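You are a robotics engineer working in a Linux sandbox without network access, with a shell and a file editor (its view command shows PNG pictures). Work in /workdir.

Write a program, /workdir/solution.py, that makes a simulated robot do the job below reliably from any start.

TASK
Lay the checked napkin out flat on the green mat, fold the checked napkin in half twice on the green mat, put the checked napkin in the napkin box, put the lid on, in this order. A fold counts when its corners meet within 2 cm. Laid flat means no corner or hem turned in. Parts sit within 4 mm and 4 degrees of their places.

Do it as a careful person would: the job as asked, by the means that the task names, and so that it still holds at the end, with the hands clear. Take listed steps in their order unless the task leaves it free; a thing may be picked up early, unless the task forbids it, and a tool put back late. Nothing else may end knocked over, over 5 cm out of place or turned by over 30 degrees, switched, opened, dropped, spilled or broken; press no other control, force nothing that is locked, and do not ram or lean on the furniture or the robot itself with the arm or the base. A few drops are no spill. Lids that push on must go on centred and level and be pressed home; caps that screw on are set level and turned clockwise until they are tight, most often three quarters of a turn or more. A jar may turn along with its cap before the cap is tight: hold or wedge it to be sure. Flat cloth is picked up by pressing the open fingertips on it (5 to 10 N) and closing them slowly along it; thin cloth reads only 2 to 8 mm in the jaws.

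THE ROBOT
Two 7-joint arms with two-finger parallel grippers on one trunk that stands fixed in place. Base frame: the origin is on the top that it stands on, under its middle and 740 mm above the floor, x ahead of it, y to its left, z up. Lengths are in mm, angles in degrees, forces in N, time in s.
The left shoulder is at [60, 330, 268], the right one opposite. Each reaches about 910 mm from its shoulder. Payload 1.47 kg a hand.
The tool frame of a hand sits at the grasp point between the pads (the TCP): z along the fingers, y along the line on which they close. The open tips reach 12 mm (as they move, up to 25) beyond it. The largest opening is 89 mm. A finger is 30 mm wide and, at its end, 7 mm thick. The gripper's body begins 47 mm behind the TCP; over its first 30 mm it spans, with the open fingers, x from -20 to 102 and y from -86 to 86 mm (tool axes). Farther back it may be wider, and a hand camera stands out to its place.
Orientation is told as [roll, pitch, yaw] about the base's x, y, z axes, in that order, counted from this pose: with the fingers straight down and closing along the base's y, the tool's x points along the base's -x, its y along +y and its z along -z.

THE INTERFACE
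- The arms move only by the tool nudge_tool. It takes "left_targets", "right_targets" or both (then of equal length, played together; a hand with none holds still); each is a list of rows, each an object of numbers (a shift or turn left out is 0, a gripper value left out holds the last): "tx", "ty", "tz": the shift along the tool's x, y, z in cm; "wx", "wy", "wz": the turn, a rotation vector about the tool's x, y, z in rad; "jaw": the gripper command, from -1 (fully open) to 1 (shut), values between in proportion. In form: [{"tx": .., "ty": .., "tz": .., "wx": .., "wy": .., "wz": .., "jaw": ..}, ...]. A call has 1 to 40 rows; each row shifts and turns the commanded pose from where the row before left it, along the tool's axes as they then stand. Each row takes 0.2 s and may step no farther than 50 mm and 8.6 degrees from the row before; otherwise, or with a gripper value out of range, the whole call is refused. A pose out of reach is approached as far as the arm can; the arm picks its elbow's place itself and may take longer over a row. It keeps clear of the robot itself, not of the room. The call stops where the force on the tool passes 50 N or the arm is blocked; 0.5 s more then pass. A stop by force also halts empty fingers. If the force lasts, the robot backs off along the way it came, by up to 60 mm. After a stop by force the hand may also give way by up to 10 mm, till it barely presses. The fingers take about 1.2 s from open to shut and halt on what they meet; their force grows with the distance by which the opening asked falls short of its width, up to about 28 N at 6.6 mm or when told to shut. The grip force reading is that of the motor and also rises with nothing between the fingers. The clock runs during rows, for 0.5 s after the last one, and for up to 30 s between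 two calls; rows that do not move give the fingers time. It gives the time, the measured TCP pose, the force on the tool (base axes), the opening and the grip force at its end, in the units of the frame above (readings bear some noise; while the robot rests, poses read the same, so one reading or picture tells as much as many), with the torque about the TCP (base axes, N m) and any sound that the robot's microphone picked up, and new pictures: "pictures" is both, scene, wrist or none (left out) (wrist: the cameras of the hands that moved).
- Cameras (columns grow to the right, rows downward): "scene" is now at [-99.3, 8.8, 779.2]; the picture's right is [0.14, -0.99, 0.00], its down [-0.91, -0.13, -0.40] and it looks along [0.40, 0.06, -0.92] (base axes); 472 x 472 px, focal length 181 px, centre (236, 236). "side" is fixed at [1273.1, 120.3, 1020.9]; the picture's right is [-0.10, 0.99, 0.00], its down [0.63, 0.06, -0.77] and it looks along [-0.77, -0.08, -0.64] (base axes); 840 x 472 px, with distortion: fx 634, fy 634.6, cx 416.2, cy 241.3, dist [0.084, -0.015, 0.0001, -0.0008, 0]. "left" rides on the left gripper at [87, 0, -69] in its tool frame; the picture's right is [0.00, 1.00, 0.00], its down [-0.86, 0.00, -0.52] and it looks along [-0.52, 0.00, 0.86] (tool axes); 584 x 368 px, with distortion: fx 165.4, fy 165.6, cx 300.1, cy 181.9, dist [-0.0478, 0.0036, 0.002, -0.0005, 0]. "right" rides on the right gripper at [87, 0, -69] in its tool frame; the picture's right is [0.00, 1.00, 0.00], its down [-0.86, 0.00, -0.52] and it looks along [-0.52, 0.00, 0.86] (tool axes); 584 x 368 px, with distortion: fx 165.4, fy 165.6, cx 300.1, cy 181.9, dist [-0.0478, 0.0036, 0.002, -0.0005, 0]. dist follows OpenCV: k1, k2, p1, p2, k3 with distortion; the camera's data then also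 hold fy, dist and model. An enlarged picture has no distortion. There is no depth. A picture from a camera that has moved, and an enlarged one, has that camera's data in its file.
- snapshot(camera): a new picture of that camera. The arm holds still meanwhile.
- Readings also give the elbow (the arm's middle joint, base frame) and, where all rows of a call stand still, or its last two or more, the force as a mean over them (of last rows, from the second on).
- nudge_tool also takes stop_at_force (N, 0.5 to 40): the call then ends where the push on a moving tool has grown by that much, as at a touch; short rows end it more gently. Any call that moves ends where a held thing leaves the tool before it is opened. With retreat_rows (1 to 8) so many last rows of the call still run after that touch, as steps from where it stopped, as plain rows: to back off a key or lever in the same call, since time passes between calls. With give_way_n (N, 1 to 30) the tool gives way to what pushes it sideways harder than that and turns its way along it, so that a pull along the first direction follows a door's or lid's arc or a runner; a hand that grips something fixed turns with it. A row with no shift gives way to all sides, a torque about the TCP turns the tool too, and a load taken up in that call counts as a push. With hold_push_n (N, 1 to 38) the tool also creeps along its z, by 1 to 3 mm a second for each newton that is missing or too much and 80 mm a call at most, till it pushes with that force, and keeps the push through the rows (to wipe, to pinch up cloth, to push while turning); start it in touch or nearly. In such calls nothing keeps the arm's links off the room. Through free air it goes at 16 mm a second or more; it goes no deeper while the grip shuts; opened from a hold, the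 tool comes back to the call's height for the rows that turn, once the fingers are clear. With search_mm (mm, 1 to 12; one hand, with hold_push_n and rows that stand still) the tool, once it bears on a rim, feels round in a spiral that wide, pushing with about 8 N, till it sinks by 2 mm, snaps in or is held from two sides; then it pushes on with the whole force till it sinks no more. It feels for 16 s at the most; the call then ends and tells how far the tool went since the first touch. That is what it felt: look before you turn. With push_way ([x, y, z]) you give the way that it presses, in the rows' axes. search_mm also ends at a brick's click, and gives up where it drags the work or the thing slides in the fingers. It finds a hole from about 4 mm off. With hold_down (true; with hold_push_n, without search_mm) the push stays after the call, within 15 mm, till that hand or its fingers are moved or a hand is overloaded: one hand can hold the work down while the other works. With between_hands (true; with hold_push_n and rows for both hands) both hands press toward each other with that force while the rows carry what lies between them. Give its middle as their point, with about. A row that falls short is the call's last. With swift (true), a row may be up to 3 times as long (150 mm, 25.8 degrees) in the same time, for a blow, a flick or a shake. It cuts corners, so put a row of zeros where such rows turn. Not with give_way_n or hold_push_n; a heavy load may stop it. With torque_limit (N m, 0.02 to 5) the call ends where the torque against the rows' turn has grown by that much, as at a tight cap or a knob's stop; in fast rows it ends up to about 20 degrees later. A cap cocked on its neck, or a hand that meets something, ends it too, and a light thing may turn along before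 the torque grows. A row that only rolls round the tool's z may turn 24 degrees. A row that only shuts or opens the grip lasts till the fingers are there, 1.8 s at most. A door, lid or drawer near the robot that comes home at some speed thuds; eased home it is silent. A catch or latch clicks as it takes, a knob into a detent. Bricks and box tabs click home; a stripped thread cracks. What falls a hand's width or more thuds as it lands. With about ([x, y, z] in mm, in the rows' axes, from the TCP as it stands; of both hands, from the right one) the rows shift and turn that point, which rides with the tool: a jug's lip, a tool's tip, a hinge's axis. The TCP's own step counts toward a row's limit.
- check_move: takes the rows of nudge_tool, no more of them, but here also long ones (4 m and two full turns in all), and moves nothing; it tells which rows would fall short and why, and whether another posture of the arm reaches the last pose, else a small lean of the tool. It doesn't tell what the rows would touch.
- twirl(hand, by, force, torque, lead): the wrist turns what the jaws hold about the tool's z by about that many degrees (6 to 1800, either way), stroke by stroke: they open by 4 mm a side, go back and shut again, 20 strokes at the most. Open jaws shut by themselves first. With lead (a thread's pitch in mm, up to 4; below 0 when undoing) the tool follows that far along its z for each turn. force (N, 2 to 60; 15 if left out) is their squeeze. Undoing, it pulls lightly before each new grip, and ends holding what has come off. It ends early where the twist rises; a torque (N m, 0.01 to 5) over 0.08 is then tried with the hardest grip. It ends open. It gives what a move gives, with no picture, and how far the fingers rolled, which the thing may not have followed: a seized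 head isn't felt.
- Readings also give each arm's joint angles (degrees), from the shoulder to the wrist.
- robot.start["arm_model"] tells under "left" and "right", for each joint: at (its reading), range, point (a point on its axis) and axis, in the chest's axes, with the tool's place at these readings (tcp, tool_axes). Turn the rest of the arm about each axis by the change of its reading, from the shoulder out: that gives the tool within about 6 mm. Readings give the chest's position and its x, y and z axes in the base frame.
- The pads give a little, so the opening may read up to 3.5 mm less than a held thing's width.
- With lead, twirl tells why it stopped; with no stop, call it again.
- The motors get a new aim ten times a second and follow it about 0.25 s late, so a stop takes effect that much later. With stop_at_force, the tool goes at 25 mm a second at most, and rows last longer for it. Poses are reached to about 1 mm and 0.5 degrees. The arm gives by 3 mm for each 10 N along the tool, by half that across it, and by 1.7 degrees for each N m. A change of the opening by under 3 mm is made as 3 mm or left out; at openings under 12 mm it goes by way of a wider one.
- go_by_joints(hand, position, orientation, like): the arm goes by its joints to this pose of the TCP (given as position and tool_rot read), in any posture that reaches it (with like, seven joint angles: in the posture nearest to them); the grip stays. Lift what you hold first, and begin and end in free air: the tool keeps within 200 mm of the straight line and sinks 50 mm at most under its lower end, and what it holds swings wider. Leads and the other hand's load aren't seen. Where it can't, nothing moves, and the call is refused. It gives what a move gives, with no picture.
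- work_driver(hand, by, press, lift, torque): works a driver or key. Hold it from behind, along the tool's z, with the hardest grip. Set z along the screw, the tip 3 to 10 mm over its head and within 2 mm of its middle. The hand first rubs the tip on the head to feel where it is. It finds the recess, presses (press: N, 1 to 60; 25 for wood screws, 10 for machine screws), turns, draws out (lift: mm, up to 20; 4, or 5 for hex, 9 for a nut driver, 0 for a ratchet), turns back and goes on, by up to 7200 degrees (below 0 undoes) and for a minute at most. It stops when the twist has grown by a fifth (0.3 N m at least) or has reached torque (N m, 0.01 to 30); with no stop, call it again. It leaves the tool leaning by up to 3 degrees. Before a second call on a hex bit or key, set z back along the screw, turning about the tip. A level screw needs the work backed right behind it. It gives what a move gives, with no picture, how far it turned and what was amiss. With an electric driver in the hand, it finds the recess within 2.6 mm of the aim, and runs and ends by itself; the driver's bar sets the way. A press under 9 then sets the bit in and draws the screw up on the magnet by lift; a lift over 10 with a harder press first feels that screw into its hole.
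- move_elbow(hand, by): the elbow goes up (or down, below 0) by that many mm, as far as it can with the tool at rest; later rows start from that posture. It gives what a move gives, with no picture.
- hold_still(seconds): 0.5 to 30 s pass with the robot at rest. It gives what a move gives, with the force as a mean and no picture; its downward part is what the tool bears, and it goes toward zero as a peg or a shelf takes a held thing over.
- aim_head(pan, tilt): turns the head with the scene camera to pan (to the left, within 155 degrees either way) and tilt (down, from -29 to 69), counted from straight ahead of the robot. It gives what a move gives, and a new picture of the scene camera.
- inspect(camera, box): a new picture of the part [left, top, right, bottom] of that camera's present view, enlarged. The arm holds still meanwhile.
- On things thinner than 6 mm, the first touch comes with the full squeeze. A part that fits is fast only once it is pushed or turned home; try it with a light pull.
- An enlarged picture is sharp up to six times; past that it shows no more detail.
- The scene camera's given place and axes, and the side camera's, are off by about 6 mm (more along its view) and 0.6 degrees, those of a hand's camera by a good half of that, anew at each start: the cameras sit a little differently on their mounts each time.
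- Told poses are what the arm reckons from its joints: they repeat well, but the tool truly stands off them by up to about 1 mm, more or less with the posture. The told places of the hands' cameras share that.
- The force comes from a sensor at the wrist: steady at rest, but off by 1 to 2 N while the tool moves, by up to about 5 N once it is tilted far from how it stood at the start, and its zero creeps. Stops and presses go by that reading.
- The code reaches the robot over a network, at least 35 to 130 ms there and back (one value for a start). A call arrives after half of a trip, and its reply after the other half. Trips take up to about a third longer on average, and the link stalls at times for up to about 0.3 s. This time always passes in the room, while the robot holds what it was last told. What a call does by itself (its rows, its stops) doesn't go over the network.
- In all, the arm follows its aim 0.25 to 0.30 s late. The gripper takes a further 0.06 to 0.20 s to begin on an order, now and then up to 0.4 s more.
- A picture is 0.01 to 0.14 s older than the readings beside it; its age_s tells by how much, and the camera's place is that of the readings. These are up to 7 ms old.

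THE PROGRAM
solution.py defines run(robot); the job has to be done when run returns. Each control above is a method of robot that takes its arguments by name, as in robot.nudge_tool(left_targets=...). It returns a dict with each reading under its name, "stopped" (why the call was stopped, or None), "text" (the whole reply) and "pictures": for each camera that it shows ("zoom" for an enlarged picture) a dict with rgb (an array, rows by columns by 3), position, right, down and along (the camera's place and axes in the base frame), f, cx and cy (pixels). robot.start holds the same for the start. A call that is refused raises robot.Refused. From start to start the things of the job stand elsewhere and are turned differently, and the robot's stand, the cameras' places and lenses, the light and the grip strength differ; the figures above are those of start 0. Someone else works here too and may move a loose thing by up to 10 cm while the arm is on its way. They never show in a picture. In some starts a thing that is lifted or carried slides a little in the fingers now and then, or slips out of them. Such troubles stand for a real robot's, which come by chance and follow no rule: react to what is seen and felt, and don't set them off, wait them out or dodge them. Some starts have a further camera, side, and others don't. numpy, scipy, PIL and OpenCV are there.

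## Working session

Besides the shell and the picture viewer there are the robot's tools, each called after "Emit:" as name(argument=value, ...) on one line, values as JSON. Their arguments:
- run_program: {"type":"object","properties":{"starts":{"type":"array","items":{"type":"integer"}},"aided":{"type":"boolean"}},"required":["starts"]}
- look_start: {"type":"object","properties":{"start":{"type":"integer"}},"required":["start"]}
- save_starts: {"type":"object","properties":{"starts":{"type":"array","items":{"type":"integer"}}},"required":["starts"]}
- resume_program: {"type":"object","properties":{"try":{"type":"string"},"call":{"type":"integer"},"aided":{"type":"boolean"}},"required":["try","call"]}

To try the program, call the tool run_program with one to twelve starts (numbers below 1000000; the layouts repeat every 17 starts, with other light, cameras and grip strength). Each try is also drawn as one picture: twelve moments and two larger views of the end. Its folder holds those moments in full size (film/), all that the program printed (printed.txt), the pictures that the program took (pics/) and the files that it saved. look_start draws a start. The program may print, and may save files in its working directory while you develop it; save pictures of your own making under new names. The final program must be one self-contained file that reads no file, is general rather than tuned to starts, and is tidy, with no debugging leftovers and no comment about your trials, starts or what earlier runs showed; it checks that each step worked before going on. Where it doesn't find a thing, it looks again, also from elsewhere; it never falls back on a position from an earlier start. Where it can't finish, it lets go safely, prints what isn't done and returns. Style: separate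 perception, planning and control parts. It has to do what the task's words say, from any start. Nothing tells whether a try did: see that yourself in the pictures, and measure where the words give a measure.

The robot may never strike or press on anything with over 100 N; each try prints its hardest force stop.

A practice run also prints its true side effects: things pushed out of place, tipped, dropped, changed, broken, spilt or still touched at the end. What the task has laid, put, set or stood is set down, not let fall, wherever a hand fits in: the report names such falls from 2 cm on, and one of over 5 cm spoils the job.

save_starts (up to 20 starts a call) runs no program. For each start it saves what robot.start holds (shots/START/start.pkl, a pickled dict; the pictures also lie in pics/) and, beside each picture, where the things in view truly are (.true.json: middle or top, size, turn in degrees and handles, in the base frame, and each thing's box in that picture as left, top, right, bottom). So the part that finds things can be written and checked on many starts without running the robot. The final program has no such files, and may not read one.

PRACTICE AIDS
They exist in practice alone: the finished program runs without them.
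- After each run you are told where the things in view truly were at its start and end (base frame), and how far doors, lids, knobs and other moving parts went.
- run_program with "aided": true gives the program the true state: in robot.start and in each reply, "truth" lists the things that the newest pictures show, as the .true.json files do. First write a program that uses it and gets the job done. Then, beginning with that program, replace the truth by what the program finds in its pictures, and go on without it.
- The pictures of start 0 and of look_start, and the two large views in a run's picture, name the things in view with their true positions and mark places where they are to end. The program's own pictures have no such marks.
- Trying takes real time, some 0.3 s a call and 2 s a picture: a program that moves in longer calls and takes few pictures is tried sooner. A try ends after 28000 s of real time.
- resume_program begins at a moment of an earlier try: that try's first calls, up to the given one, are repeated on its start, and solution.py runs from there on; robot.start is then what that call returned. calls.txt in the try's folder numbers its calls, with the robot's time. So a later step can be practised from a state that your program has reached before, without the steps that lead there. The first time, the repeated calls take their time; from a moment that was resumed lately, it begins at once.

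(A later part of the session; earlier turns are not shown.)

```bash
cd /workdir; cat src/b_see.py
```

```text
# ======================================================================================
# Perception
# ======================================================================================

NAPKIN = 308.
BOX = Block(np.zeros(2), 0., side=202., top=40.)
LID = Block(np.zeros(2), 0., side=212., top=24.)


class View:
    """A picture with its camera; `mount` corrects the camera's place and turn in its own axes."""

    def __init__(self, picture, mount=np.zeros(6)):
        axes = np.array([picture[name] for name in ('right', 'down', 'along')], float)
        self.picture = picture
        self.origin = np.asarray(picture['position'], float) + mount[:3] @ axes
        self.axes = Rotation.from_rotvec(mount[3:], degrees=True).as_matrix() @ axes

    def project(self, points):
        lens = self.picture
        x, y, z = np.moveaxis((np.asarray(points, float) - self.origin) @ self.axes.T, -1, 0)
        z = np.where(z > 0.35 * np.hypot(x, y), z, np.nan)
        x, y = x / z, y / z
        k1, k2, p1, p2, k3 = lens.get('dist', np.zeros(5))
        r = x * x + y * y
        gain = 1 + k1 * r + k2 * r ** 2 + k3 * r ** 3
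        u = x * gain + 2 * p1 * x * y + p2 * (r + 2 * x * x)
        v = y * gain + p1 * (r + 2 * y * y) + 2 * p2 * x * y
        return np.stack([lens['f'] * u + lens['cx'], lens.get('fy', lens['f']) * v + lens['cy']], -1)

    def colours(self, pixels):
        """The colours at a grid of pixels; black outside the picture."""
        pixels = np.nan_to_num(pixels, nan=-9).astype(np.float32) - 0.5
        return cv2.remap(self.picture['rgb'].astype(np.float32), pixels[..., 0], pixels[..., 1],
                         cv2.INTER_LINEAR)


class TopView:
    """A picture mapped onto a level plane; rows run along x and columns along y."""

    def __init__(self, view, low, high, z=0., step=1.):
        self.low, self.step = np.asarray(low, float), step
        self.xy = np.stack(np.meshgrid(np.arange(low[0], high[0], step), np.arange(low[1], high[1], step),
                                       indexing='ij'), -1)
        self.rgb = view.colours(view.project(at_height(self.xy, z)))
        self.seen = self.rgb.sum(-1) > 0

    def places(self, contour):
        return self.low + contour.reshape(-1, 2)[:, ::-1] * self.step

    def inside(self, polygon):
        pixels = np.round((polygon - self.low)[:, ::-1] / self.step).astype(np.int32)
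        return cv2.fillPoly(np.zeros(self.seen.shape, np.uint8), [pixels], 1) > 0

    def read(self, layer, places):
        index = np.round((places - self.low) / self.step).astype(int)
        index = np.clip(index, 0, np.array(layer.shape[:2]) - 1)
        return layer[index[..., 0], index[..., 1]]


def greenness(rgb):
    return (rgb[..., 1] - rgb[..., 0]) / (rgb.sum(-1) + 20)


def blueness(rgb):
    return (rgb[..., 2] - np.maximum(rgb[..., 0], rgb[..., 1])) / (rgb.sum(-1) + 20)


def warmth(rgb):
    return (rgb[..., 0] - rgb[..., 2]) / (rgb.sum(-1) + 20)


def is_blue(rgb):
    return (blueness(rgb) > -0.005) & (warmth(rgb) < -0.06)


def is_green(rgb):
    return (greenness(rgb) > 0.05) & (blueness(rgb) < -0.015)


def tidy(mask, operation, size):
    kernel = cv2.getStructuringElement(cv2.MORPH_ELLIPSE, (size, size))
    return cv2.morphologyEx(mask.astype(np.uint8), operation, kernel) > 0


def largest_contour(mask):
    contours = cv2.findContours(mask.astype(np.uint8), cv2.RETR_EXTERNAL, cv2.CHAIN_APPROX_NONE)[0]
    return max(contours, key=cv2.contourArea, default=None)


# ----- mat, box and lid ---------------------------------------------------------------

TABLE_LOW, TABLE_HIGH = (-30, -780), (840, 780)


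@dataclass
class Mat:
    low: np.ndarray
    high: np.ndarray

    @property
    def centre(self):
        return (self.low + self.high) / 2

    def margin(self, points):
        """How far the outermost of the points lies inside the mat."""
        return float(min((points - self.low).min(), (self.high - points).min()))


def find_mat(view):
    top = TopView(view, TABLE_LOW, TABLE_HIGH, step=3.)
    green = tidy(is_green(cv2.GaussianBlur(top.rgb, (0, 0), 1)), cv2.MORPH_OPEN, 3)
    contour = largest_contour(tidy(green, cv2.MORPH_DILATE, 31))
    if contour is None:
        return None
    places = top.xy[green & top.inside(top.places(contour))]
    mat = Mat(np.percentile(places, 0.2, 0) - top.step, np.percentile(places, 99.8, 0) + top.step)
    return mat if min(mat.high - mat.low) > 380 else None


def find_blocks(view):
    """The rough places of the box and the lid, by name, as far as the view shows them."""
    top = TopView(view, TABLE_LOW, TABLE_HIGH, z=LID.top + 6, step=4.)
    blue = is_blue(top.rgb).astype(np.float32)
    best, best_yaw = np.zeros_like(blue), np.zeros_like(blue)
    grid = np.stack(np.meshgrid(*[np.arange(-46, 47) * top.step] * 2, indexing='ij'), -1)
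    for yaw in range(0, 90, 3):
        out = np.abs(turned(grid, -yaw)).max(-1)
        rim, around = (out > 84) & (out < 105), (out > 109) & (out < 128)
        pattern = (rim / rim.sum() - 0.5 * around / around.sum()).astype(np.float32)
        match = cv2.filter2D(blue, -1, pattern, borderType=cv2.BORDER_CONSTANT)
        best_yaw[match > best] = yaw
        best = np.maximum(best, match)
    found = {}
    for _ in range(2):
        peak = np.unravel_index(best.argmax(), best.shape)
        if best[peak] < 0.42:
            break
        centre, yaw = top.xy[peak], float(best_yaw[peak])
        name = 'lid' if has_ribbon(top, centre, yaw) else 'box'
        found.setdefault(name, replace(LID if name == 'lid' else BOX, centre=centre, yaw=yaw))
        best[np.linalg.norm(top.xy - centre, axis=-1) < 190] = 0
    return found


def has_ribbon(top, centre, yaw):
    """Whether a bright cross runs over a blue square."""
    blue = is_blue(top.rgb)
    bright = ~blue & ~is_green(top.rgb) & (top.rgb.sum(-1) > 120)
    runs, offsets = np.arange(30, 80, 4)[:, None, None], np.arange(-28, 29, 4)[None, :, None]
    arms = fields = 0
    for along in (way(yaw + 90 * k) for k in range(4)):
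        arms += top.read(bright, centre + runs * along + offsets * left_of(along)).any(1).mean() > 0.7
        fields += top.read(blue, centre + (48 + offsets / 3) * (along + left_of(along))).mean() > 0.7
    return arms >= 3 and fields >= 2


def block_edges(view, block, reach):
    """Where the outline of a blue block runs in a picture, within `reach` mm of where it is expected.

    Gives, for each find, the two vertices and the share between them, the pixel and its normal.
    """
    vertices = block.vertices()
    foot = view.origin[:2]
    shadow = foot + (vertices[:, :2] - foot) * (view.origin[2] / (view.origin[2] - vertices[:, 2:]))
    hull = cv2.convexHull(shadow.astype(np.float32), returnPoints=False)[:, 0]
    finds = []
    for a, b in zip(hull, np.roll(hull, -1)):
        if a % 4 == b % 4:
            continue
        shares = np.linspace(0.06, 0.94, 30)
        points = vertices[a] + shares[:, None] * (vertices[b] - vertices[a])
        outward = at_height(normal_toward((vertices[b] - vertices[a])[:2], points[15, :2] - block.centre), 0)
        pixels = view.project(points)
        tangent = view.project(points + unit(vertices[b] - vertices[a])) - pixels
        outer = view.project(points + outward) - pixels
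        for share, pixel, along, out in zip(shares, pixels, tangent, outer):
            if np.isfinite([pixel, along, out]).all():
                normal = normal_toward(along, out)
                shift = blue_step(view, pixel, normal, max(reach * (out @ normal), 2.))
                if shift is not None:
                    finds.append((a, b, share, *(pixel + shift * normal), *normal))
    return np.array(finds).reshape(-1, 7)


def blue_step(view, pixel, normal, reach):
    """How many pixels along a normal blue gives way to another colour, or None."""
    steps = np.arange(-reach - 3, reach + 3.01, 0.25)
    rgb = view.colours((pixel + steps[:, None] * normal)[None])[0]
    blue, lit = is_blue(rgb), rgb.sum(-1) > 45
    ends = [i for i in range(10, len(steps) - 11)
            if blue[i - 6:i + 1].all() and not blue[i + 1:i + 9].any() and lit[i + 10]]
    if not ends:
        return None
    i = min(ends, key=lambda k: abs(steps[k]))
    span = rgb[i - 9:i + 10]
    inner, outer = span[:2].mean(0), span[-2:].mean(0)
    mix = (span - inner) @ (outer - inner) / max((outer - inner) @ (outer - inner), 1.)
    return steps[i + 9] + 0.125 - 0.25 * np.clip(mix, 0, 1).sum()


def edge_misfit(view, block, finds):
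    vertices = block.vertices()
    a, b = vertices[finds[:, 0].astype(int)], vertices[finds[:, 1].astype(int)]
    pixels = view.project(a + finds[:, 2:3] * (b - a))
    return np.nan_to_num(((pixels - finds[:, 3:5]) * finds[:, 5:7]).sum(1))


def fit_block(pictures, block, mount, calibrate=False, reaches=(30, 12, 5, 3)):
    """Fits a block to its outline in the pictures, and with `calibrate` the camera's mount too.

    Gives the block and the mount, or None where too little of the outline agrees.
    """
    def unpack(x):
        fitted = replace(block, centre=x[:2], yaw=x[2], side=block.side + x[3])
        return fitted, mount + x[4:] if calibrate else mount

    def misfit(x):
        fitted, corrected = unpack(x)
        parts = [edge_misfit(View(p, corrected), fitted, f) for p, f in zip(pictures, finds)]
        return np.concatenate(parts + [x[3:] * prior])

    prior = np.array([1.] + ([0.15] * 3 + [1.5] * 3) * calibrate)
    x = np.array([*block.centre, block.yaw] + [0.] * len(prior))
    for reach in reaches:
        fitted, corrected = unpack(x)
        finds = [block_edges(View(p, corrected), fitted, reach) for p in pictures]
        if sum(map(len, finds)) < 30:
            return None
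        x = least_squares(misfit, x, loss='soft_l1' if reach > 10 else 'cauchy', f_scale=0.5).x
    agreeing = np.vstack(finds)[np.abs(misfit(x)[:-len(prior)]) < 1.5]
    sides = np.bincount(agreeing[:, 0].astype(int) % 4, minlength=4)
    return unpack(x) if np.sort(sides)[1] >= 6 else None


def clutter(view, polygon, ignored):
    """The share of a patch of the table, outside an ignored one, on which something is seen to stand."""
    top = TopView(view, polygon.min(0), polygon.max(0), step=5.)
    patch = top.inside(polygon) & ~top.inside(ignored) & (top.rgb.sum(-1) > 200)
    bare = tidy((warmth(top.rgb) > 0.05) | is_green(top.rgb), cv2.MORPH_CLOSE, 3)
    return float((patch & ~bare).sum() / top.inside(polygon).sum())


# ----- napkin -------------------------------------------------------------------------

OUTLINE_STEP = 2.


@dataclass
class Corner:
    """A tip of the cloth's outline; `quality` tells how much it looks like a corner of the napkin."""
    place: np.ndarray
    index: int
    back: np.ndarray
    ahead: np.ndarray
    angle: float
    quality: float

    @property
    def inward(self):
        return unit(self.back + self.ahead)


@dataclass
class Cloth:
    """The napkin from above; its outline runs anticlockwise."""
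    top: TopView
    mask: np.ndarray
    outline: np.ndarray
    weave: np.ndarray
    corners: list = field(default_factory=list)

    @property
    def area(self):
        return float(self.mask.sum() * self.top.step ** 2)

    @property
    def centre(self):
        return self.top.xy[self.mask].mean(0)

    def along_outline(self, index, start, stop):
        """The outline from `start` to `stop` mm after the point `index`; before it where negative."""
        steps = np.arange(start, stop + np.sign(stop - start), np.sign(stop - start) * OUTLINE_STEP)
        return self.outline[(index + np.round(steps / OUTLINE_STEP).astype(int)) % len(self.outline)]

    def covers(self, places):
        return self.top.read(self.mask, np.asarray(places))

    def follows_checks(self, place, along, radius=30):
        """From 1 where the checks round a place run with a direction to -1 where they run aslant."""
        near = self.weave[np.linalg.norm(self.top.xy - place, axis=-1) < radius]
        return float((near.sum() * np.exp(-4j * np.radians(heading(along)))).real / (np.abs(near).sum() + 1e-6))


def cloth_mask(top, mat):
    """Where the napkin is: told from the mat by its colour, and from the wood by its pale checks."""
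    rgb = cv2.GaussianBlur(top.rgb, (0, 0), 0.8)
    depth = np.minimum((top.xy - mat.low).min(-1), (mat.high - top.xy).min(-1))
    green = is_green(rgb) & (depth > 0)
    if not green.any():
        return np.zeros_like(green)
    limit = 0.3 * np.median(greenness(rgb)[green])
    not_mat = (greenness(rgb) < limit) & (warmth(rgb) > -0.02) & (rgb.sum(-1) > 60)
    mask = not_mat & (depth > 6)
    wood = (depth < -12) & (warmth(rgb) > 0.1)
    if wood.any():
        pale = not_mat & (depth <= 6) & (warmth(rgb) < 0.55 * np.median(warmth(rgb)[wood]))
        pale = tidy(pale, cv2.MORPH_OPEN, 9)
        mask |= tidy(mask | pale, cv2.MORPH_CLOSE, 35) & not_mat & (depth <= 6)
    for shoulder in SHOULDER.values():
        mask &= np.linalg.norm(top.xy - shoulder, axis=-1) > 95
    return tidy(tidy(mask, cv2.MORPH_OPEN, 5), cv2.MORPH_CLOSE, 5)


def find_cloth(view, mat, z=1., window=None):
    top = TopView(view, *(window or (mat.low - 30, mat.high + 30)), z)
    contour = largest_contour(cloth_mask(top, mat))
    if contour is None or cv2.contourArea(contour) < 2500:
        return None
    mask = cv2.drawContours(np.zeros(top.seen.shape, np.uint8), [contour], -1, 1, -1) > 0
    cloth = Cloth(top, mask, even_outline(top.places(contour)), weave_of(top, mask))
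    cloth.corners = find_corners(cloth)
    return cloth


def even_outline(points):
    if np.sum(points[:, 0] * np.roll(points[:, 1], -1) - points[:, 1] * np.roll(points[:, 0], -1)) < 0:
        points = points[::-1]
    points = sum(np.roll(points, k, 0) for k in range(-2, 3)) / 5
    run = np.concatenate([[0], np.cumsum(np.linalg.norm(np.diff(points, axis=0), axis=1))])
    steps = np.arange(0, run[-1], OUTLINE_STEP)
    return np.stack([np.interp(steps, run, points[:, k]) for k in range(2)], 1)


def weave_of(top, mask):
    """The run of the checks at each place: a complex number with four times their heading."""
    shade = cv2.GaussianBlur(np.log(top.rgb[..., 1:].sum(-1) + 20), (0, 0), 1.5)
    slope = cv2.Sobel(shade, cv2.CV_32F, 0, 1) + 1j * cv2.Sobel(shade, cv2.CV_32F, 1, 0)
    inner = tidy(mask, cv2.MORPH_ERODE, 11)
    strength = np.minimum(np.abs(slope), np.percentile(np.abs(slope)[mask], 85)) ** 2
    return inner * strength * np.exp(4j * np.angle(slope))


def find_corners(cloth):
    outline, span = cloth.outline, int(26 / OUTLINE_STEP)
    back, ahead = np.roll(outline, span, 0) - outline, np.roll(outline, -span, 0) - outline
    angles = np.degrees(np.arctan2(back[:, 1], back[:, 0]) - np.arctan2(ahead[:, 1], ahead[:, 0])) % 360
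    sharpest = np.min([np.roll(angles, k) for k in range(-span, span + 1)], 0)
    corners = []
    for index in np.flatnonzero((angles == sharpest) & (angles < 145)):
        (a, way_a, rough_a), (b, way_b, rough_b) = (
            fit_line(cloth.along_outline(index, sign * 6, sign * 42)) for sign in (-1, 1))
        angle = (heading(way_a) - heading(way_b)) % 360
        place = crossing(a, way_a, b, way_b)
        blunt = length(place - outline[index])
        checks = cloth.follows_checks(outline[index] + 32 * unit(way_a + way_b),
                                      turned(unit(way_a + way_b), 45))
        quality = (np.exp(-((angle - 90) / 24) ** 2 - (max(rough_a, rough_b) / 2.5) ** 2 - (blunt / 10) ** 2)
                   * np.clip(0.4 + checks, 0, 1))
        corners.append(Corner(place if blunt < 5 else outline[index], index, way_a, way_b, angle, quality))
    return corners


def outer_square(cloth):
    """The corners, anticlockwise, of the four straight lines that the outline mostly runs along."""
    rough = cv2.boxPoints(cv2.minAreaRect(cloth.outline.astype(np.float32))).astype(float)
    if left_of(rough[1] - rough[0]) @ (rough[2] - rough[1]) < 0:
        rough = rough[::-1]
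    sides = list(zip(rough, np.roll(rough, -1, 0)))
    nearest = np.argmin([distance_to_segment(cloth.outline, a, b) for a, b in sides], 0)
    lines = []
    for k, (a, b) in enumerate(sides):
        points = cloth.outline[nearest == k]
        if len(points) < 10:
            return rough
        line = cv2.fitLine(points.astype(np.float32), cv2.DIST_HUBER, 0, 0.01, 0.01)[:, 0].astype(float)
        lines.append((line[2:], line[:2]))
    return np.array([crossing(*lines[k - 1], *lines[k]) for k in range(4)])


def side_lengths(corners):
    return np.linalg.norm(np.roll(corners, -1, 0) - corners, axis=1)


def flaws(cloth, corners):
    """How far the outline strays from a quadrangle, and how far short it falls of its corners."""
    to_sides = [distance_to_segment(cloth.outline, a, b) for a, b in zip(corners, np.roll(corners, -1, 0))]
    to_corners = np.linalg.norm(cloth.outline[:, None] - corners, axis=-1)
    return float(np.min(to_sides, 0).max()), float(to_corners.min(0).max())


def flat_corners(cloth):
    """The napkin's corners if it lies flat with no corner or hem turned in, else None."""
    corners = outer_square(cloth)
    stray, short = flaws(cloth, corners)
    skew = abs(length(corners[0] - corners[2]) - length(corners[1] - corners[3]))
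    DEV.note('flat?', side_lengths(corners), 'stray', stray, 'short', short, 'skew', skew, 'area', cloth.area ** .5)
    if side_lengths(corners).min() > NAPKIN - 12 and stray < 8 and short < 10 and skew < 22:
        return corners
    return None


def corner_near(cloth, place, inward_a, inward_b):
    """The corner of the outline near a place, where its two edges run roughly along the given ways."""
    near = cloth.outline[np.linalg.norm(cloth.outline - place, axis=1) < 70]
    if len(near) < 20:
        return None
    tip = near[np.argmin(near @ (inward_a + inward_b))]
    lines = []
    for along, across in ((inward_a, inward_b), (inward_b, inward_a)):
        run, off = (cloth.outline - tip) @ along, (cloth.outline - tip) @ across
        points = cloth.outline[(run > 10) & (run < 55) & (np.abs(off) < 0.5 * run + 8)]
        if len(points) < 10:
            return None
        lines += fit_line(points)[:2]
    return crossing(*lines)
```

```bash
cd /workdir; cat src/c_plan.py
```

```text
# ======================================================================================
# Planning
# ======================================================================================
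# A pose is [x, y, z, yaw, lean about x, lean about y] of a TCP. Its yaw is not wrapped, so
# that it also tells how far the wrist is wound. A stance is a dict of poses by hand.

TIP = 24.5             # how far nearly shut fingertips reach beyond the TCP
FREE_HEIGHT = 110.     # a TCP this high clears everything on the table
INSET = 17.            # from a side hem to the middle of a finger
DEEP, SHALLOW = 39., 15.    # from the held hem to the middle of a pinch
BITE = 28.             # from an edge to the finger that pins it while it is scooped up
NARROW_GAP = 121.      # the least distance between the hands when their cameras point outward
REST = {'left': np.array([300., 480., 260., -180., 0., 0.]),
        'right': np.array([300., -480., 260., -180., 0., 0.])}


def pose_at(xy, z, yaw, lean=(0., 0.)):
    return np.array([xy[0], xy[1], z, yaw, lean[0], lean[1]], float)


def tip_pose(xy, height, yaw, lean=(0., 0.)):
    """The pose that puts the fingertips at a place; the hand leans along `lean` by its length."""
    lean = np.asarray(lean, float)
    return pose_at(xy + TIP * np.radians(lean), height + TIP, yaw, left_of(lean))


def shifted(pose, xy=(0., 0.), z=0.):
    return pose + np.array([xy[0], xy[1], z, 0, 0, 0])


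def raised(pose, z=FREE_HEIGHT):
    return shifted(pose, z=max(z - pose[2], 0))


def tool_axes(pose):
    turn = Rotation.from_rotvec([*pose[4:], 0], degrees=True) * Rotation.from_euler('z', pose[3], degrees=True)
    return turn.as_matrix() @ np.diag([-1., 1., -1.])


def easy_yaw(hand, xy):
    """The yaw at which the wrist is in the middle of its range."""
    return heading(np.asarray(xy[:2]) - SHOULDER[hand]) - 180


def yaws_closing_along(hand, xy, direction):
    yaw = easy_yaw(hand, xy)
    yaw += wrap(heading(direction) - 90 - yaw, 180)
    return [yaw, yaw - 180, yaw + 180]


def wrist_of(pose):
    return pose[:3] + 282 * np.array([np.radians(pose[5]), -np.radians(pose[4]), 1])


def arm_slack(hand, pose):
    """How far a pose is from the arm's limits of reach and wrist turn; below zero beyond them."""
    reach = 720 - length(wrist_of(pose) - [*SHOULDER[hand], 268])
    from_base = length(pose[:2] - SHOULDER[hand]) - np.interp(pose[2], (100, 280), (200, 170))
    twist = 152 - abs(pose[3] - easy_yaw(hand, pose))
    return min(reach, from_base, twist, pose[0] - 90)


def forearm_points(hand, pose):
    shoulder, wrist = np.array([*SHOULDER[hand], 268]), wrist_of(pose)
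    span, along = min(length(wrist - shoulder), 728), unit(wrist - shoulder)
    ahead = (298 ** 2 + span ** 2 - 431 ** 2) / (2 * span)
    elbow = shoulder + ahead * along + np.sqrt(max(298 ** 2 - ahead ** 2, 0)) * unit(UP - along[2] * along)
    return np.vstack([np.linspace(elbow, wrist, 10), np.linspace(wrist, pose[:3], 6)[1:-1]])


def hand_footprint(pose):
    return pose[:2] + turned(np.array([[45., 90.], [-125., 90.], [-125., -90.], [45., -90.]]), pose[3])


def pair_slack(stance):
    """How much room the two arms and hands leave each other."""
    left, right = (forearm_points(hand, stance[hand]) for hand in HANDS)
    arms = np.linalg.norm(left[:, None] - right, axis=-1).min() - 105
    if length(stance['left'][:2] - stance['right'][:2]) > 400:
        return arms
    return min(arms, gap_between(*(hand_footprint(stance[hand]) for hand in HANDS)) - 10)


def slack(stances):
    """The least room along a list of stances."""
    least = np.inf
    for stance in stances:
        least = min([least] + [arm_slack(hand, pose) for hand, pose in stance.items()])
        if len(stance) == 2 and least >= 0:
            least = min(least, pair_slack(stance))
        if least < 0:
            break
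    return least


def plan_travel(now, goal):
    """Stances that take both hands through free air to a goal without meeting."""
    start, end = ({hand: raised(stance[hand]) for hand in HANDS} for stance in (now, goal))
    detours = ([[]] + [[{**start, hand: end[hand]}] for hand in HANDS]
               + [[{**end, hand: REST[hand]}] for hand in HANDS] + [[REST]])
    for detour in detours:
        stops = [start, *detour, end]
        between = [{hand: a[hand] + share * (b[hand] - a[hand]) for hand in HANDS}
                   for a, b in zip(stops, stops[1:]) for share in np.linspace(0.1, 1, 10)]
        if min(map(pair_slack, between)) >= min(0, pair_slack(start)):
            break
    return stops + [goal]


def work_centre(mat):
    """The place on the mat where both hands work best."""
    return np.clip([390., 0.], mat.centre - [45, 80], mat.centre + [45, 80])


def survey_pose(centre):
    return pose_at(centre - [70, 0], 370, -180, (0, -12))


def hover_pose(hand, xy, z, yaw=None):
    """A pose over a place, drawn toward or away from the arm's base as far as its reach needs."""
    offset = xy - SHOULDER[hand]
    radius = np.clip(length(offset), 215, np.sqrt(712 ** 2 - (z + 14) ** 2))
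    return pose_at(SHOULDER[hand] + radius * unit(offset), z, easy_yaw(hand, xy) if yaw is None else yaw)


# ----- box and lid --------------------------------------------------------------------

def base_footprints():
    return [shoulder + 75 * np.array([way(a) for a in range(0, 360, 30)]) for shoulder in SHOULDER.values()]


def plan_route(block, goal, obstacles, mat):
    """Places that lead a block to its goal past the obstacles, the goal last; None if there is no way."""
    obstacles = obstacles + base_footprints()
    allowed = [min(8, gap_between(block.corners(), o) - 2, gap_between(goal.corners(), o) - 2) for o in obstacles]
    middle = (block.centre + goal.centre) / 2
    detours = [[]] + [[replace(block, centre=middle + [dx, dy], yaw=yaw)]
                      for dx, dy in sorted(itertools.product(range(-180, 181, 60), repeat=2), key=length)
                      for yaw in (goal.yaw, block.yaw) if mat.low[0] < middle[0] + dx < mat.high[0] - 60]
    for detour in detours:
        stops = [block, *detour, goal]
        places = [replace(block, centre=a.centre + share * (b.centre - a.centre), yaw=a.yaw + share * (b.yaw - a.yaw))
                  for a, b in zip(stops, stops[1:]) for share in np.linspace(0, 1, 9)[1:]]
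        if all(gap_between(place.corners(), o) >= least for place in places for o, least in zip(obstacles, allowed)):
            return places
    return None


def riding_pose(pose, block, place):
    """Where a hand that holds a block goes when the block goes to another place."""
    turn = place.yaw - block.yaw
    return pose_at(place.centre + turned(pose[:2] - block.centre, turn), pose[2], pose[3] + turn)


def carried(block, grip, pose):
    """Where a block is once the hand that took it at `grip` has gone to `pose`."""
    turn = pose[3] - grip[3]
    return replace(block, centre=pose[:2] + turned(block.centre - grip[:2], turn), yaw=block.yaw + turn)


def grips_on(name, block, hand):
    """The poses in which a hand can take the box by a wall or the lid by its bow."""
    for k in range(4):
        outward = way(block.yaw + 90 * k)
        xy = block.centre + (name == 'box') * outward * (BOX.side / 2 - 1.5)
        for yaw in yaws_closing_along(hand, xy, outward):
            yield pose_at(xy, 40 if name == 'box' else LID.top + 25, yaw)


def plan_carry(name, block, route, hand, cloth=None):
    """The poses of a hand that carries a block along a route, the grip first; None if it cannot."""
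    def worth(poses):
        room = min(slack([{hand: pose} for pose in poses + [raised(poses[0]), raised(poses[-1])]]), 60)
        if cloth is not None and room > 0 and name == 'box':
            room *= np.clip(np.linalg.norm(cloth.outline - poses[0][:2], axis=1).min() / 60, 0.01, 1)
        return room

    best = max(([grip] + [riding_pose(grip, block, place) for place in route]
                for grip in grips_on(name, block, hand)), key=worth)
    return best if worth(best) > 0 else None


def parking_places(name, block, mat):
    """Places beside the work for the box or the lid, the nearest first."""
    side = 1 if name == 'box' else -1
    y = work_centre(mat)[1] + side * 385
    y = max(y, block.centre[1]) if side > 0 else min(y, block.centre[1])
    places = [replace(block, centre=np.array([x, y]), yaw=block.yaw - wrap(block.yaw, 90))
              for x in np.arange(mat.high[0] - 100, mat.low[0] + 100, -25)]
    places = [p for p in places if min(gap_between(p.corners(), base) for base in base_footprints()) > 70]
    return sorted(places, key=lambda place: length(place.centre - block.centre))


# ----- napkin -------------------------------------------------------------------------

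@dataclass
class Hold:
    """Two places on the napkin for the two hands, and the way from them into the cloth."""
    first: np.ndarray
    second: np.ndarray
    inward: np.ndarray
    depth: float = DEEP                 # how far they lie from the edge
    span: float = NAPKIN - 2 * INSET    # the most cloth that there can be between them


@dataclass
class Pair:
    """The two hands side by side on one edge of the napkin, as they took hold of it."""
    places: dict
    yaws: dict
    inward: np.ndarray

    @property
    def middle(self):
        return (self.places['left'] + self.places['right']) / 2

    @property
    def gap(self):
        return length(self.places['left'] - self.places['right'])

    def stance(self, middle, height, turn=0., gap=None, lean=0.):
        half = turned(unit(self.places['left'] - self.middle), turn) * (gap or self.gap) / 2
        return {hand: tip_pose(middle + sign * half, height, self.yaws[hand] + turn, turned(self.inward, turn) * lean)
                for hand, sign in zip(HANDS, (1, -1))}

    def lift(self, middle, height, turn):
        """Stances that lift the napkin and bring it, turned, over another place."""
        return [self.stance(self.middle + share * (middle - self.middle), 70 + share ** .6 * (height - 70), share * turn)
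                for share in np.linspace(0, 1, 7)]


def pairs_for(hold):
    """Every way to put the two hands on a hold."""
    for places in ((hold.first, hold.second), (hold.second, hold.first)):
        options = [yaws_closing_along(hand, xy, hold.inward) for hand, xy in zip(HANDS, places)]
        for yaws in itertools.product(*options):
            pair = Pair(dict(zip(HANDS, places)), dict(zip(HANDS, yaws)), hold.inward)
            if slack([pair.stance(pair.middle, 0), pair.stance(pair.middle, FREE_HEIGHT)]) >= 0:
                yield pair


def edge_hold(a, b, toward, depth, inset=INSET):
    along = unit(b - a)
    inward = normal_toward(along, toward - a)
    return Hold(a + inset * along + depth * inward, b - inset * along + depth * inward, inward, depth)


def onto_cloth(cloth, place, inward):
    """The nearest place where a pinch along `inward` has both fingers on the cloth."""
    for _, dx, dy in sorted((np.hypot(dx, dy), dx, dy) for dx in range(-48, 49, 4) for dy in range(-48, 49, 4)):
        if cloth.covers([place + [dx, dy] + step * inward for step in (-16, 0, 16)]).all():
            return place + [dx, dy]
    return place


def hem_end(cloth, corner, sign):
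    """Where the hem that leaves a corner, ahead or back along the outline, is lost from sight."""
    points = cloth.along_outline(corner.index, 0, sign * (NAPKIN + 40))
    end, lag = 25, 14
    while end < len(points) - 1:
        run = unit(points[end] - points[0])
        if (unit(points[end] - points[end - lag]) @ run < np.cos(np.radians(38))
                or length(points[end] - points[0]) > NAPKIN + 8):
            break
        end += 1
    run = unit(points[end - lag] - points[0])
    for k in range(50, end - 35, 20):
        if cloth.follows_checks(points[k] + 22 * sign * left_of(run), points[k + 10] - points[k - 10]) < 0.1:
            return points[k]
    return points[np.argmax((points[:end] - points[0]) @ run)]


def hem_holds(cloth, held_edge):
    """Holds along a hem that runs out from a clear corner, the most promising first."""
    found = []
    for corner in cloth.corners:
        for sign in (1, -1) if corner.quality > 0.4 else ():
            end = hem_end(cloth, corner, sign)
            other = min(cloth.corners, key=lambda c: length(c.place - end))
            end, quality = (other.place, other.quality) if length(other.place - end) < 20 else (end, 0)
            reach = length(end - corner.place)
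            whole = quality > 0.4 and reach > NAPKIN - 22
            if reach > 0.62 * NAPKIN:
                hold = edge_hold(corner.place, end, cloth.centre, SHALLOW if whole else DEEP)
                hold.second = hold.second if whole else onto_cloth(cloth, hold.second, hold.inward)
                again = whole and held_edge is not None and hold.inward @ held_edge > 0.8
                found.append((2 * reach / NAPKIN + corner.quality + quality + whole + 0.6 * again, hold))
    return [hold for _, hold in sorted(found, key=lambda item: -item[0])]


def tip_holds(cloth, a, b):
    """Holds just inside two tips of the outline, with the cloth's bulk on either side."""
    along = unit(b - a)
    inward = normal_toward(along, cloth.centre - a)
    first, second = onto_cloth(cloth, a + 40 * along, inward), onto_cloth(cloth, b - 40 * along, inward)
    inward = normal_toward(second - first, inward)
    return [Hold(first, second, side * inward, DEEP, min(length(second - first) + 90, 380)) for side in (1, -1)]


def far_ends(cloth):
    points = cloth.outline[::2]
    apart = np.linalg.norm(points[:, None] - points, axis=-1)
    return points[list(np.unravel_index(apart.argmax(), apart.shape))]


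def unfolding_holds(cloth, last_move, held_edge):
    """The two-handed holds worth trying on a napkin that is not yet flat, the best first."""
    ends = far_ends(cloth)
    holds = hem_holds(cloth, held_edge) if cloth.area > 0.33 * NAPKIN ** 2 else []
    if last_move == 'hang' and length(ends[0] - ends[1]) > 1.1 * NAPKIN:
        return tip_holds(cloth, *ends) + holds
    if last_move == 'spread':
        apexes = [c for c in cloth.corners if c.quality > 0.4 and np.linalg.norm(ends - c.place, axis=1).min() > 90]
        for apex in sorted(apexes, key=lambda c: -c.quality):
            for end in sorted(ends, key=lambda e: -max(unit(e - apex.place) @ w for w in (apex.back, apex.ahead))):
                hold = edge_hold(apex.place, end, cloth.centre, DEEP)
                holds.append(Hold(apex.place + 42 * apex.inward, onto_cloth(cloth, hold.second, hold.inward), hold.inward))
    elif length(ends[0] - ends[1]) > 1.1 * NAPKIN:
        holds += tip_holds(cloth, *ends)
    return holds


def plan_hang(cloth, mat, last_move):
    """A hand, its pose on a tip of the napkin, and its path as it lifts that tip and trails the cloth out."""
    centre = work_centre(mat)

    def promise(corner):
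        trailing = last_move == 'hang' and corner.place[1] < cloth.centre[1]
        return corner.quality + length(corner.place - cloth.centre) / 150 + 0.5 * trailing

    for corner in sorted(cloth.corners, key=promise, reverse=True):
        inward = unit(corner.inward + unit(cloth.centre - corner.place))
        place = onto_cloth(cloth, corner.place + 36 * inward, inward)
        for hand, side in (('right', 1), ('left', -1)):
            for yaw in yaws_closing_along(hand, place, inward):
                end_yaw = yaw + wrap(-90 * side - heading(inward))
                path = [tip_pose(place, 150, yaw)] + [
                    tip_pose(centre + [0, side * y], height, end_yaw)
                    for y, height in ((-250, 425), (-235, 385), (-150, 330), (0, 190), (150, 40), (200, 6))]
                if slack([{hand: pose} for pose in [tip_pose(place, 0, yaw)] + path]) >= 0:
                    return hand, tip_pose(place, 0, yaw), path
    return None


@dataclass
class Lay:
    """How two hands lay the napkin down: turned by `turn`, along `course`, counted from `origin`."""
    pair: Pair
    turn: float
    course: np.ndarray
    origin: np.ndarray
    profile: list

    def stances(self, gap=None):
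        return [self.pair.stance(self.origin + run * self.course, height, self.turn, gap)
                for run, height in self.profile]

    def lift(self):
        run, height = self.profile[0]
        return self.pair.lift(self.origin + run * self.course, height, self.turn)


def plan_spread(hold, mat):
    """Lifts a hold and lays the napkin out by trailing it; the origin is where the hands let go."""
    middles = [np.clip(work_centre(mat) + shift, mat.centre - [50, 115], mat.centre + [50, 115])
               for shift in ((0, 0), (-50, 0), (50, 30), (-50, -60), (0, 60))]
    options = []
    for pair, course, travel in itertools.product(pairs_for(hold), (180, 0, 90, -90), (360, 320, 280)):
        turn = wrap(course + 180 - heading(pair.inward))
        profile = [(-travel, 325 - hold.depth), (12 - travel, 295 - hold.depth), (-0.55 * travel, 165),
                   (-65, 30), (-30, hold.depth - 10), (-25, 3)]
        for rank, middle in enumerate(middles):
            lay = Lay(pair, turn, way(course), middle + (NAPKIN / 2 - hold.depth) * way(course), profile)
            options.append((travel - 0.2 * abs(turn) - 25 * abs(way(course)[1]) - 3 * rank, lay))
    options.sort(key=lambda option: -option[0])
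    return next((lay for _, lay in options if slack(lay.stances(hold.span)) > 3 and slack(lay.lift()) >= 0), None)


def plan_fold(holds, mat, courses, hanging):
    """Lifts a hold and trails the napkin's free half onto the mat; the origin is where its hem comes to lie."""
    profile = [(-35, hanging + 24), (-25, hanging + 6), (65, hanging - 42), (170, hanging - NAPKIN / 2 + 7)]
    options = []
    for rank, hold in enumerate(holds):
        for pair, course, dx, dy in itertools.product(pairs_for(hold), courses, (0, -30, 30), (0, 45, -45, 80)):
            turn = wrap(course - heading(pair.inward))
            middle = work_centre(mat) + [dx, dy]
            quarters = np.array([[1, 1], [1, -1], [-1, 1], [-1, -1]]) * [NAPKIN / 4, pair.gap / 2 + INSET]
            if mat.margin(middle + turned(quarters, course)) > 22:
                cost = 100 * rank + 0.1 * length([dx, dy]) + 0.1 * abs(turn) + abs(wrap(course, 90))
                options.append((cost, Lay(pair, turn, way(course), middle - NAPKIN / 4 * way(course), profile)))
    for _, lay in sorted(options, key=lambda option: option[0]):
        landings = [lay.pair.stance(lay.origin + run * lay.course, 0, lay.turn) for run in (-10, 60)]
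        if slack(lay.stances() + landings) > 3 and slack(lay.lift()) >= 0:
            return lay
    return None


def edge_holds(corners, depth, inset=INSET):
    """The holds on the four edges of a napkin that lies square."""
    return [edge_hold(a, b, corners.mean(0), depth, inset) for a, b in zip(corners, np.roll(corners, -1, 0))]


def plan_landing(lay, lower, offset):
    """Stances that bring the held edge back from the end of a lay onto the lower corners."""
    course = normal_toward(lower[0] - lower[1], lay.course)
    run, height = lay.profile[-1]
    start, end = lay.origin + run * lay.course, np.mean(lower, 0) + offset * course
    skew = wrap(heading(course) - heading(lay.course))
    return [lay.pair.stance(start + share * (end - start), z, lay.turn + min(1.5 * share, 1) * skew)
            for share, z in ((0.55, 0.535 * height), (0.92, 18), (1, 4))]
```

```bash
cd /workdir; cat src/d_control.py
```

```text
# ======================================================================================
# Control
# ======================================================================================

WIDE_OPEN = 89.
PINCH_OPENING = 26.
SCOOP_OPENING = 35.


class Arms:
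    """Moves the hands along stances and keeps track of their commanded poses."""

    def __init__(self, robot):
        self.robot = robot
        self.readings = dict(robot.start)
        self.aim = {hand: self.measured(hand) for hand in HANDS}

    def call(self, control, **arguments):
        try:
            reply = getattr(self.robot, control)(**arguments)
        except self.robot.Refused as refusal:
            raise Setback(f'{control} was refused: {refusal}')
        self.readings.update(reply)
        return reply

    def measured(self, hand):
        turn = Rotation.from_euler('xyz', self.readings[f'{hand}_tool_rot'], degrees=True)
        axis = turn.apply(UP)
        lean = unit(np.cross(UP, axis)) * np.degrees(np.arccos(np.clip(axis[2], -1, 1)))
        yaw = (Rotation.from_rotvec(lean, degrees=True).inv() * turn).as_rotvec(degrees=True)[2]
        position = self.readings[f'{hand}_position']
        wound = self.readings[f'{hand}_joint angles'][6] * (1 if hand == 'left' else -1)
        expected = easy_yaw(hand, position) + wound
        return pose_at(position, position[2], expected + wrap(yaw - expected), lean)

    def opening(self, hand):
        return self.readings[f'{hand}_opening']

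    def holds(self, hand):
        return self.opening(hand) > 0.6 and self.readings[f'{hand}_gripper_force'] > 8

    def stance(self, hands, xy=(0., 0.), z=0.):
        return {hand: shifted(self.aim[hand], xy, z) for hand in hands}

    def move(self, stances, opening=None, step=40., may_stop=False, guarded=True, **options):
        """Moves through the stances; `opening` is one for all of them or a list. Tells whether it was stopped."""
        openings = opening if isinstance(opening, list) else [opening] * len(stances)
        hands = list(stances[0])
        rows, last = [], self.aim
        for stance, jaws in zip(stances, openings):
            change = {hand: stance[hand] - last[hand] for hand in hands}
            count = int(max(max(length(c[:3]) / step, length(c[3:]) / 8.4) for c in change.values())) + 1
            rows += [({hand: last[hand] + change[hand] * (k + 1) / count for hand in hands}, jaws)
                     for k in range(count)]
            last = stance
        if guarded and min(pair_slack({**self.aim, **stance}) for stance, _ in rows) < min(pair_slack(self.aim), 0) - 12:
            raise Setback('the hands would come too close to each other')
        for first in range(0, len(rows), 40):
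            stopped = self.send(hands, rows[first:first + 40], options)
            if stopped and not may_stop:
                raise Setback(stopped)
            if stopped:
                return True
        return False

    def send(self, hands, rows, options):
        targets, aim = {f'{hand}_targets': [] for hand in hands}, dict(self.aim)
        for stance, jaws in rows:
            for hand in hands:
                axes = tool_axes(aim[hand])
                shift = axes.T @ (stance[hand] - aim[hand])[:3] / 10
                turn = Rotation.from_matrix(axes.T @ tool_axes(stance[hand])).as_rotvec()
                row = dict(zip(('tx', 'ty', 'tz', 'wx', 'wy', 'wz'), map(float, [*shift, *turn])))
                if jaws is not None:
                    row['jaw'] = float(np.clip(1 - 2 * jaws / WIDE_OPEN, -1, 1))
                targets[f'{hand}_targets'].append(row)
                aim[hand] = stance[hand]
        stopped = self.call('nudge_tool', **targets, **options)['stopped']
        self.aim = aim
        for hand in hands:
            pose, pressing = self.measured(hand), 'hold_push_n' in options
            astray = length((pose - aim[hand])[:3]) > 7 or length((pose - aim[hand])[3:]) > 4
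            if stopped or astray or pressing:
                self.aim[hand] = shifted(pose, z=-0.3 * max(self.readings[f'{hand}_force'][2], 0) * pressing)
            if astray and not pressing:
                stopped = stopped or f'the {hand} hand fell short of its aim'
        return stopped

    def wait(self, hands, rows=1, opening=None, **options):
        self.move([self.stance(hands)] * rows, opening, **options)

    def travel(self, goal, opening=WIDE_OPEN):
        """Takes empty hands through free air; a hand with no goal goes out of the way."""
        goal = {**REST, **goal}
        stances = plan_travel(self.aim, goal)
        self.move(stances, [None] + [opening] * (len(stances) - 1), step=49)

    def settle(self, stance):
        """Moves to a stance and takes out what is left between the commanded and the measured pose."""
        self.move([stance, stance], step=20)
        self.aim.update({hand: self.measured(hand) for hand in stance})
        self.move([stance], step=20)

    def check_grip(self, hands):
        if not all(self.holds(hand) for hand in hands):
            self.wait(hands, 3, 0)
        if not all(self.holds(hand) for hand in hands):
            raise Setback('the fingers are empty')

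    def pinch(self, stance):
        """Presses the open fingers onto the cloth and shuts them; this takes the top layer alone."""
        self.travel({hand: raised(pose) for hand, pose in stance.items()}, PINCH_OPENING)
        self.move([{hand: shifted(pose, z=z) for hand, pose in stance.items()} for z in (22, 3)])
        self.wait(stance, 2, hold_push_n=5)
        self.wait(stance, 5, [22, 18, 15, 12, 0])
        self.check_grip(stance)

    def scoop(self, stance, inward, opening):
        """Pins the cloth with the inner finger and sweeps its edge up with the outer one; this takes all layers."""
        self.travel({hand: raised(pose) for hand, pose in stance.items()}, opening)
        self.move([{hand: shifted(pose, z=z) for hand, pose in stance.items()} for z in (18, 4.5)])
        self.wait(stance, 3, hold_push_n=7)
        openings = list(np.arange(opening - 6, 11, -6)) + [0.] * 4
        self.move([self.stance(stance, inward * (opening - max(o, 3)) / 2) for o in openings], openings)
        self.check_grip(stance)

    def stretch(self, widest):
        """Parts the hands until the cloth between them is taut, and tells how far apart they may be."""
        apart = self.aim['left'][:2] - self.aim['right'][:2]
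        half = unit(apart) * max(widest - length(apart), 0) / 2
        self.move([{'left': shifted(self.aim['left'], half), 'right': shifted(self.aim['right'], -half)}],
                  step=3.5, may_stop=True, stop_at_force=2.5)
        self.check_grip(HANDS)
        return length(self.aim['left'][:2] - self.aim['right'][:2]) - 6

    def smooth_out(self, hands, stroke):
        """Opens the fingers while they press, which undoes their pinch, and draws the cloth along."""
        self.wait(hands, 2, hold_push_n=3)
        self.move([self.stance(hands)] * 3 + [self.stance(hands, stroke), self.stance(hands, stroke, 30)],
                  [12, 19, PINCH_OPENING, None, None], step=8)

    def let_fall_outward(self, inward):
        """Opens both hands by their outer fingers alone, so that the held hem falls outward, and rises."""
        openings = [12., 20., 28., 28.]
        self.move([self.stance(HANDS, -inward * o / 2) for o in openings], openings)
        DEV.peek(self, 'open')
        self.move([self.stance(HANDS, z=45)], step=15)


class Eyes:
    """Takes pictures, and keeps what it has learnt about the mounts of the hands' cameras."""

    def __init__(self, arms):
        self.arms = arms
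        self.mounts = {camera: np.zeros(6) for camera in (*HANDS, 'scene')}

    def snapshot(self, camera):
        return View(self.arms.call('snapshot', camera=camera)['pictures'][camera], self.mounts[camera])

    def close_up(self, camera, points, view=None):
        """An enlarged view that shows the points, as far as the camera's present view has them."""
        view = view or self.snapshot(camera)
        pixels = view.project(points)
        pixels = pixels[np.isfinite(pixels).all(1)]
        size = view.picture['rgb'].shape[1::-1]
        low = np.clip(pixels.min(0, initial=1e4), 0, size)
        high = np.clip(pixels.max(0, initial=-1e4), 0, size)
        if min(high - low) < 12:
            return view
        reply = self.arms.call('inspect', camera=camera, box=[int(v) for v in (*low, *high)])
        return View(reply['pictures']['zoom'], self.mounts[camera])

    def turn_head(self, pan, tilt):
        return View(self.arms.call('aim_head', pan=pan, tilt=tilt)['pictures']['scene'])
```

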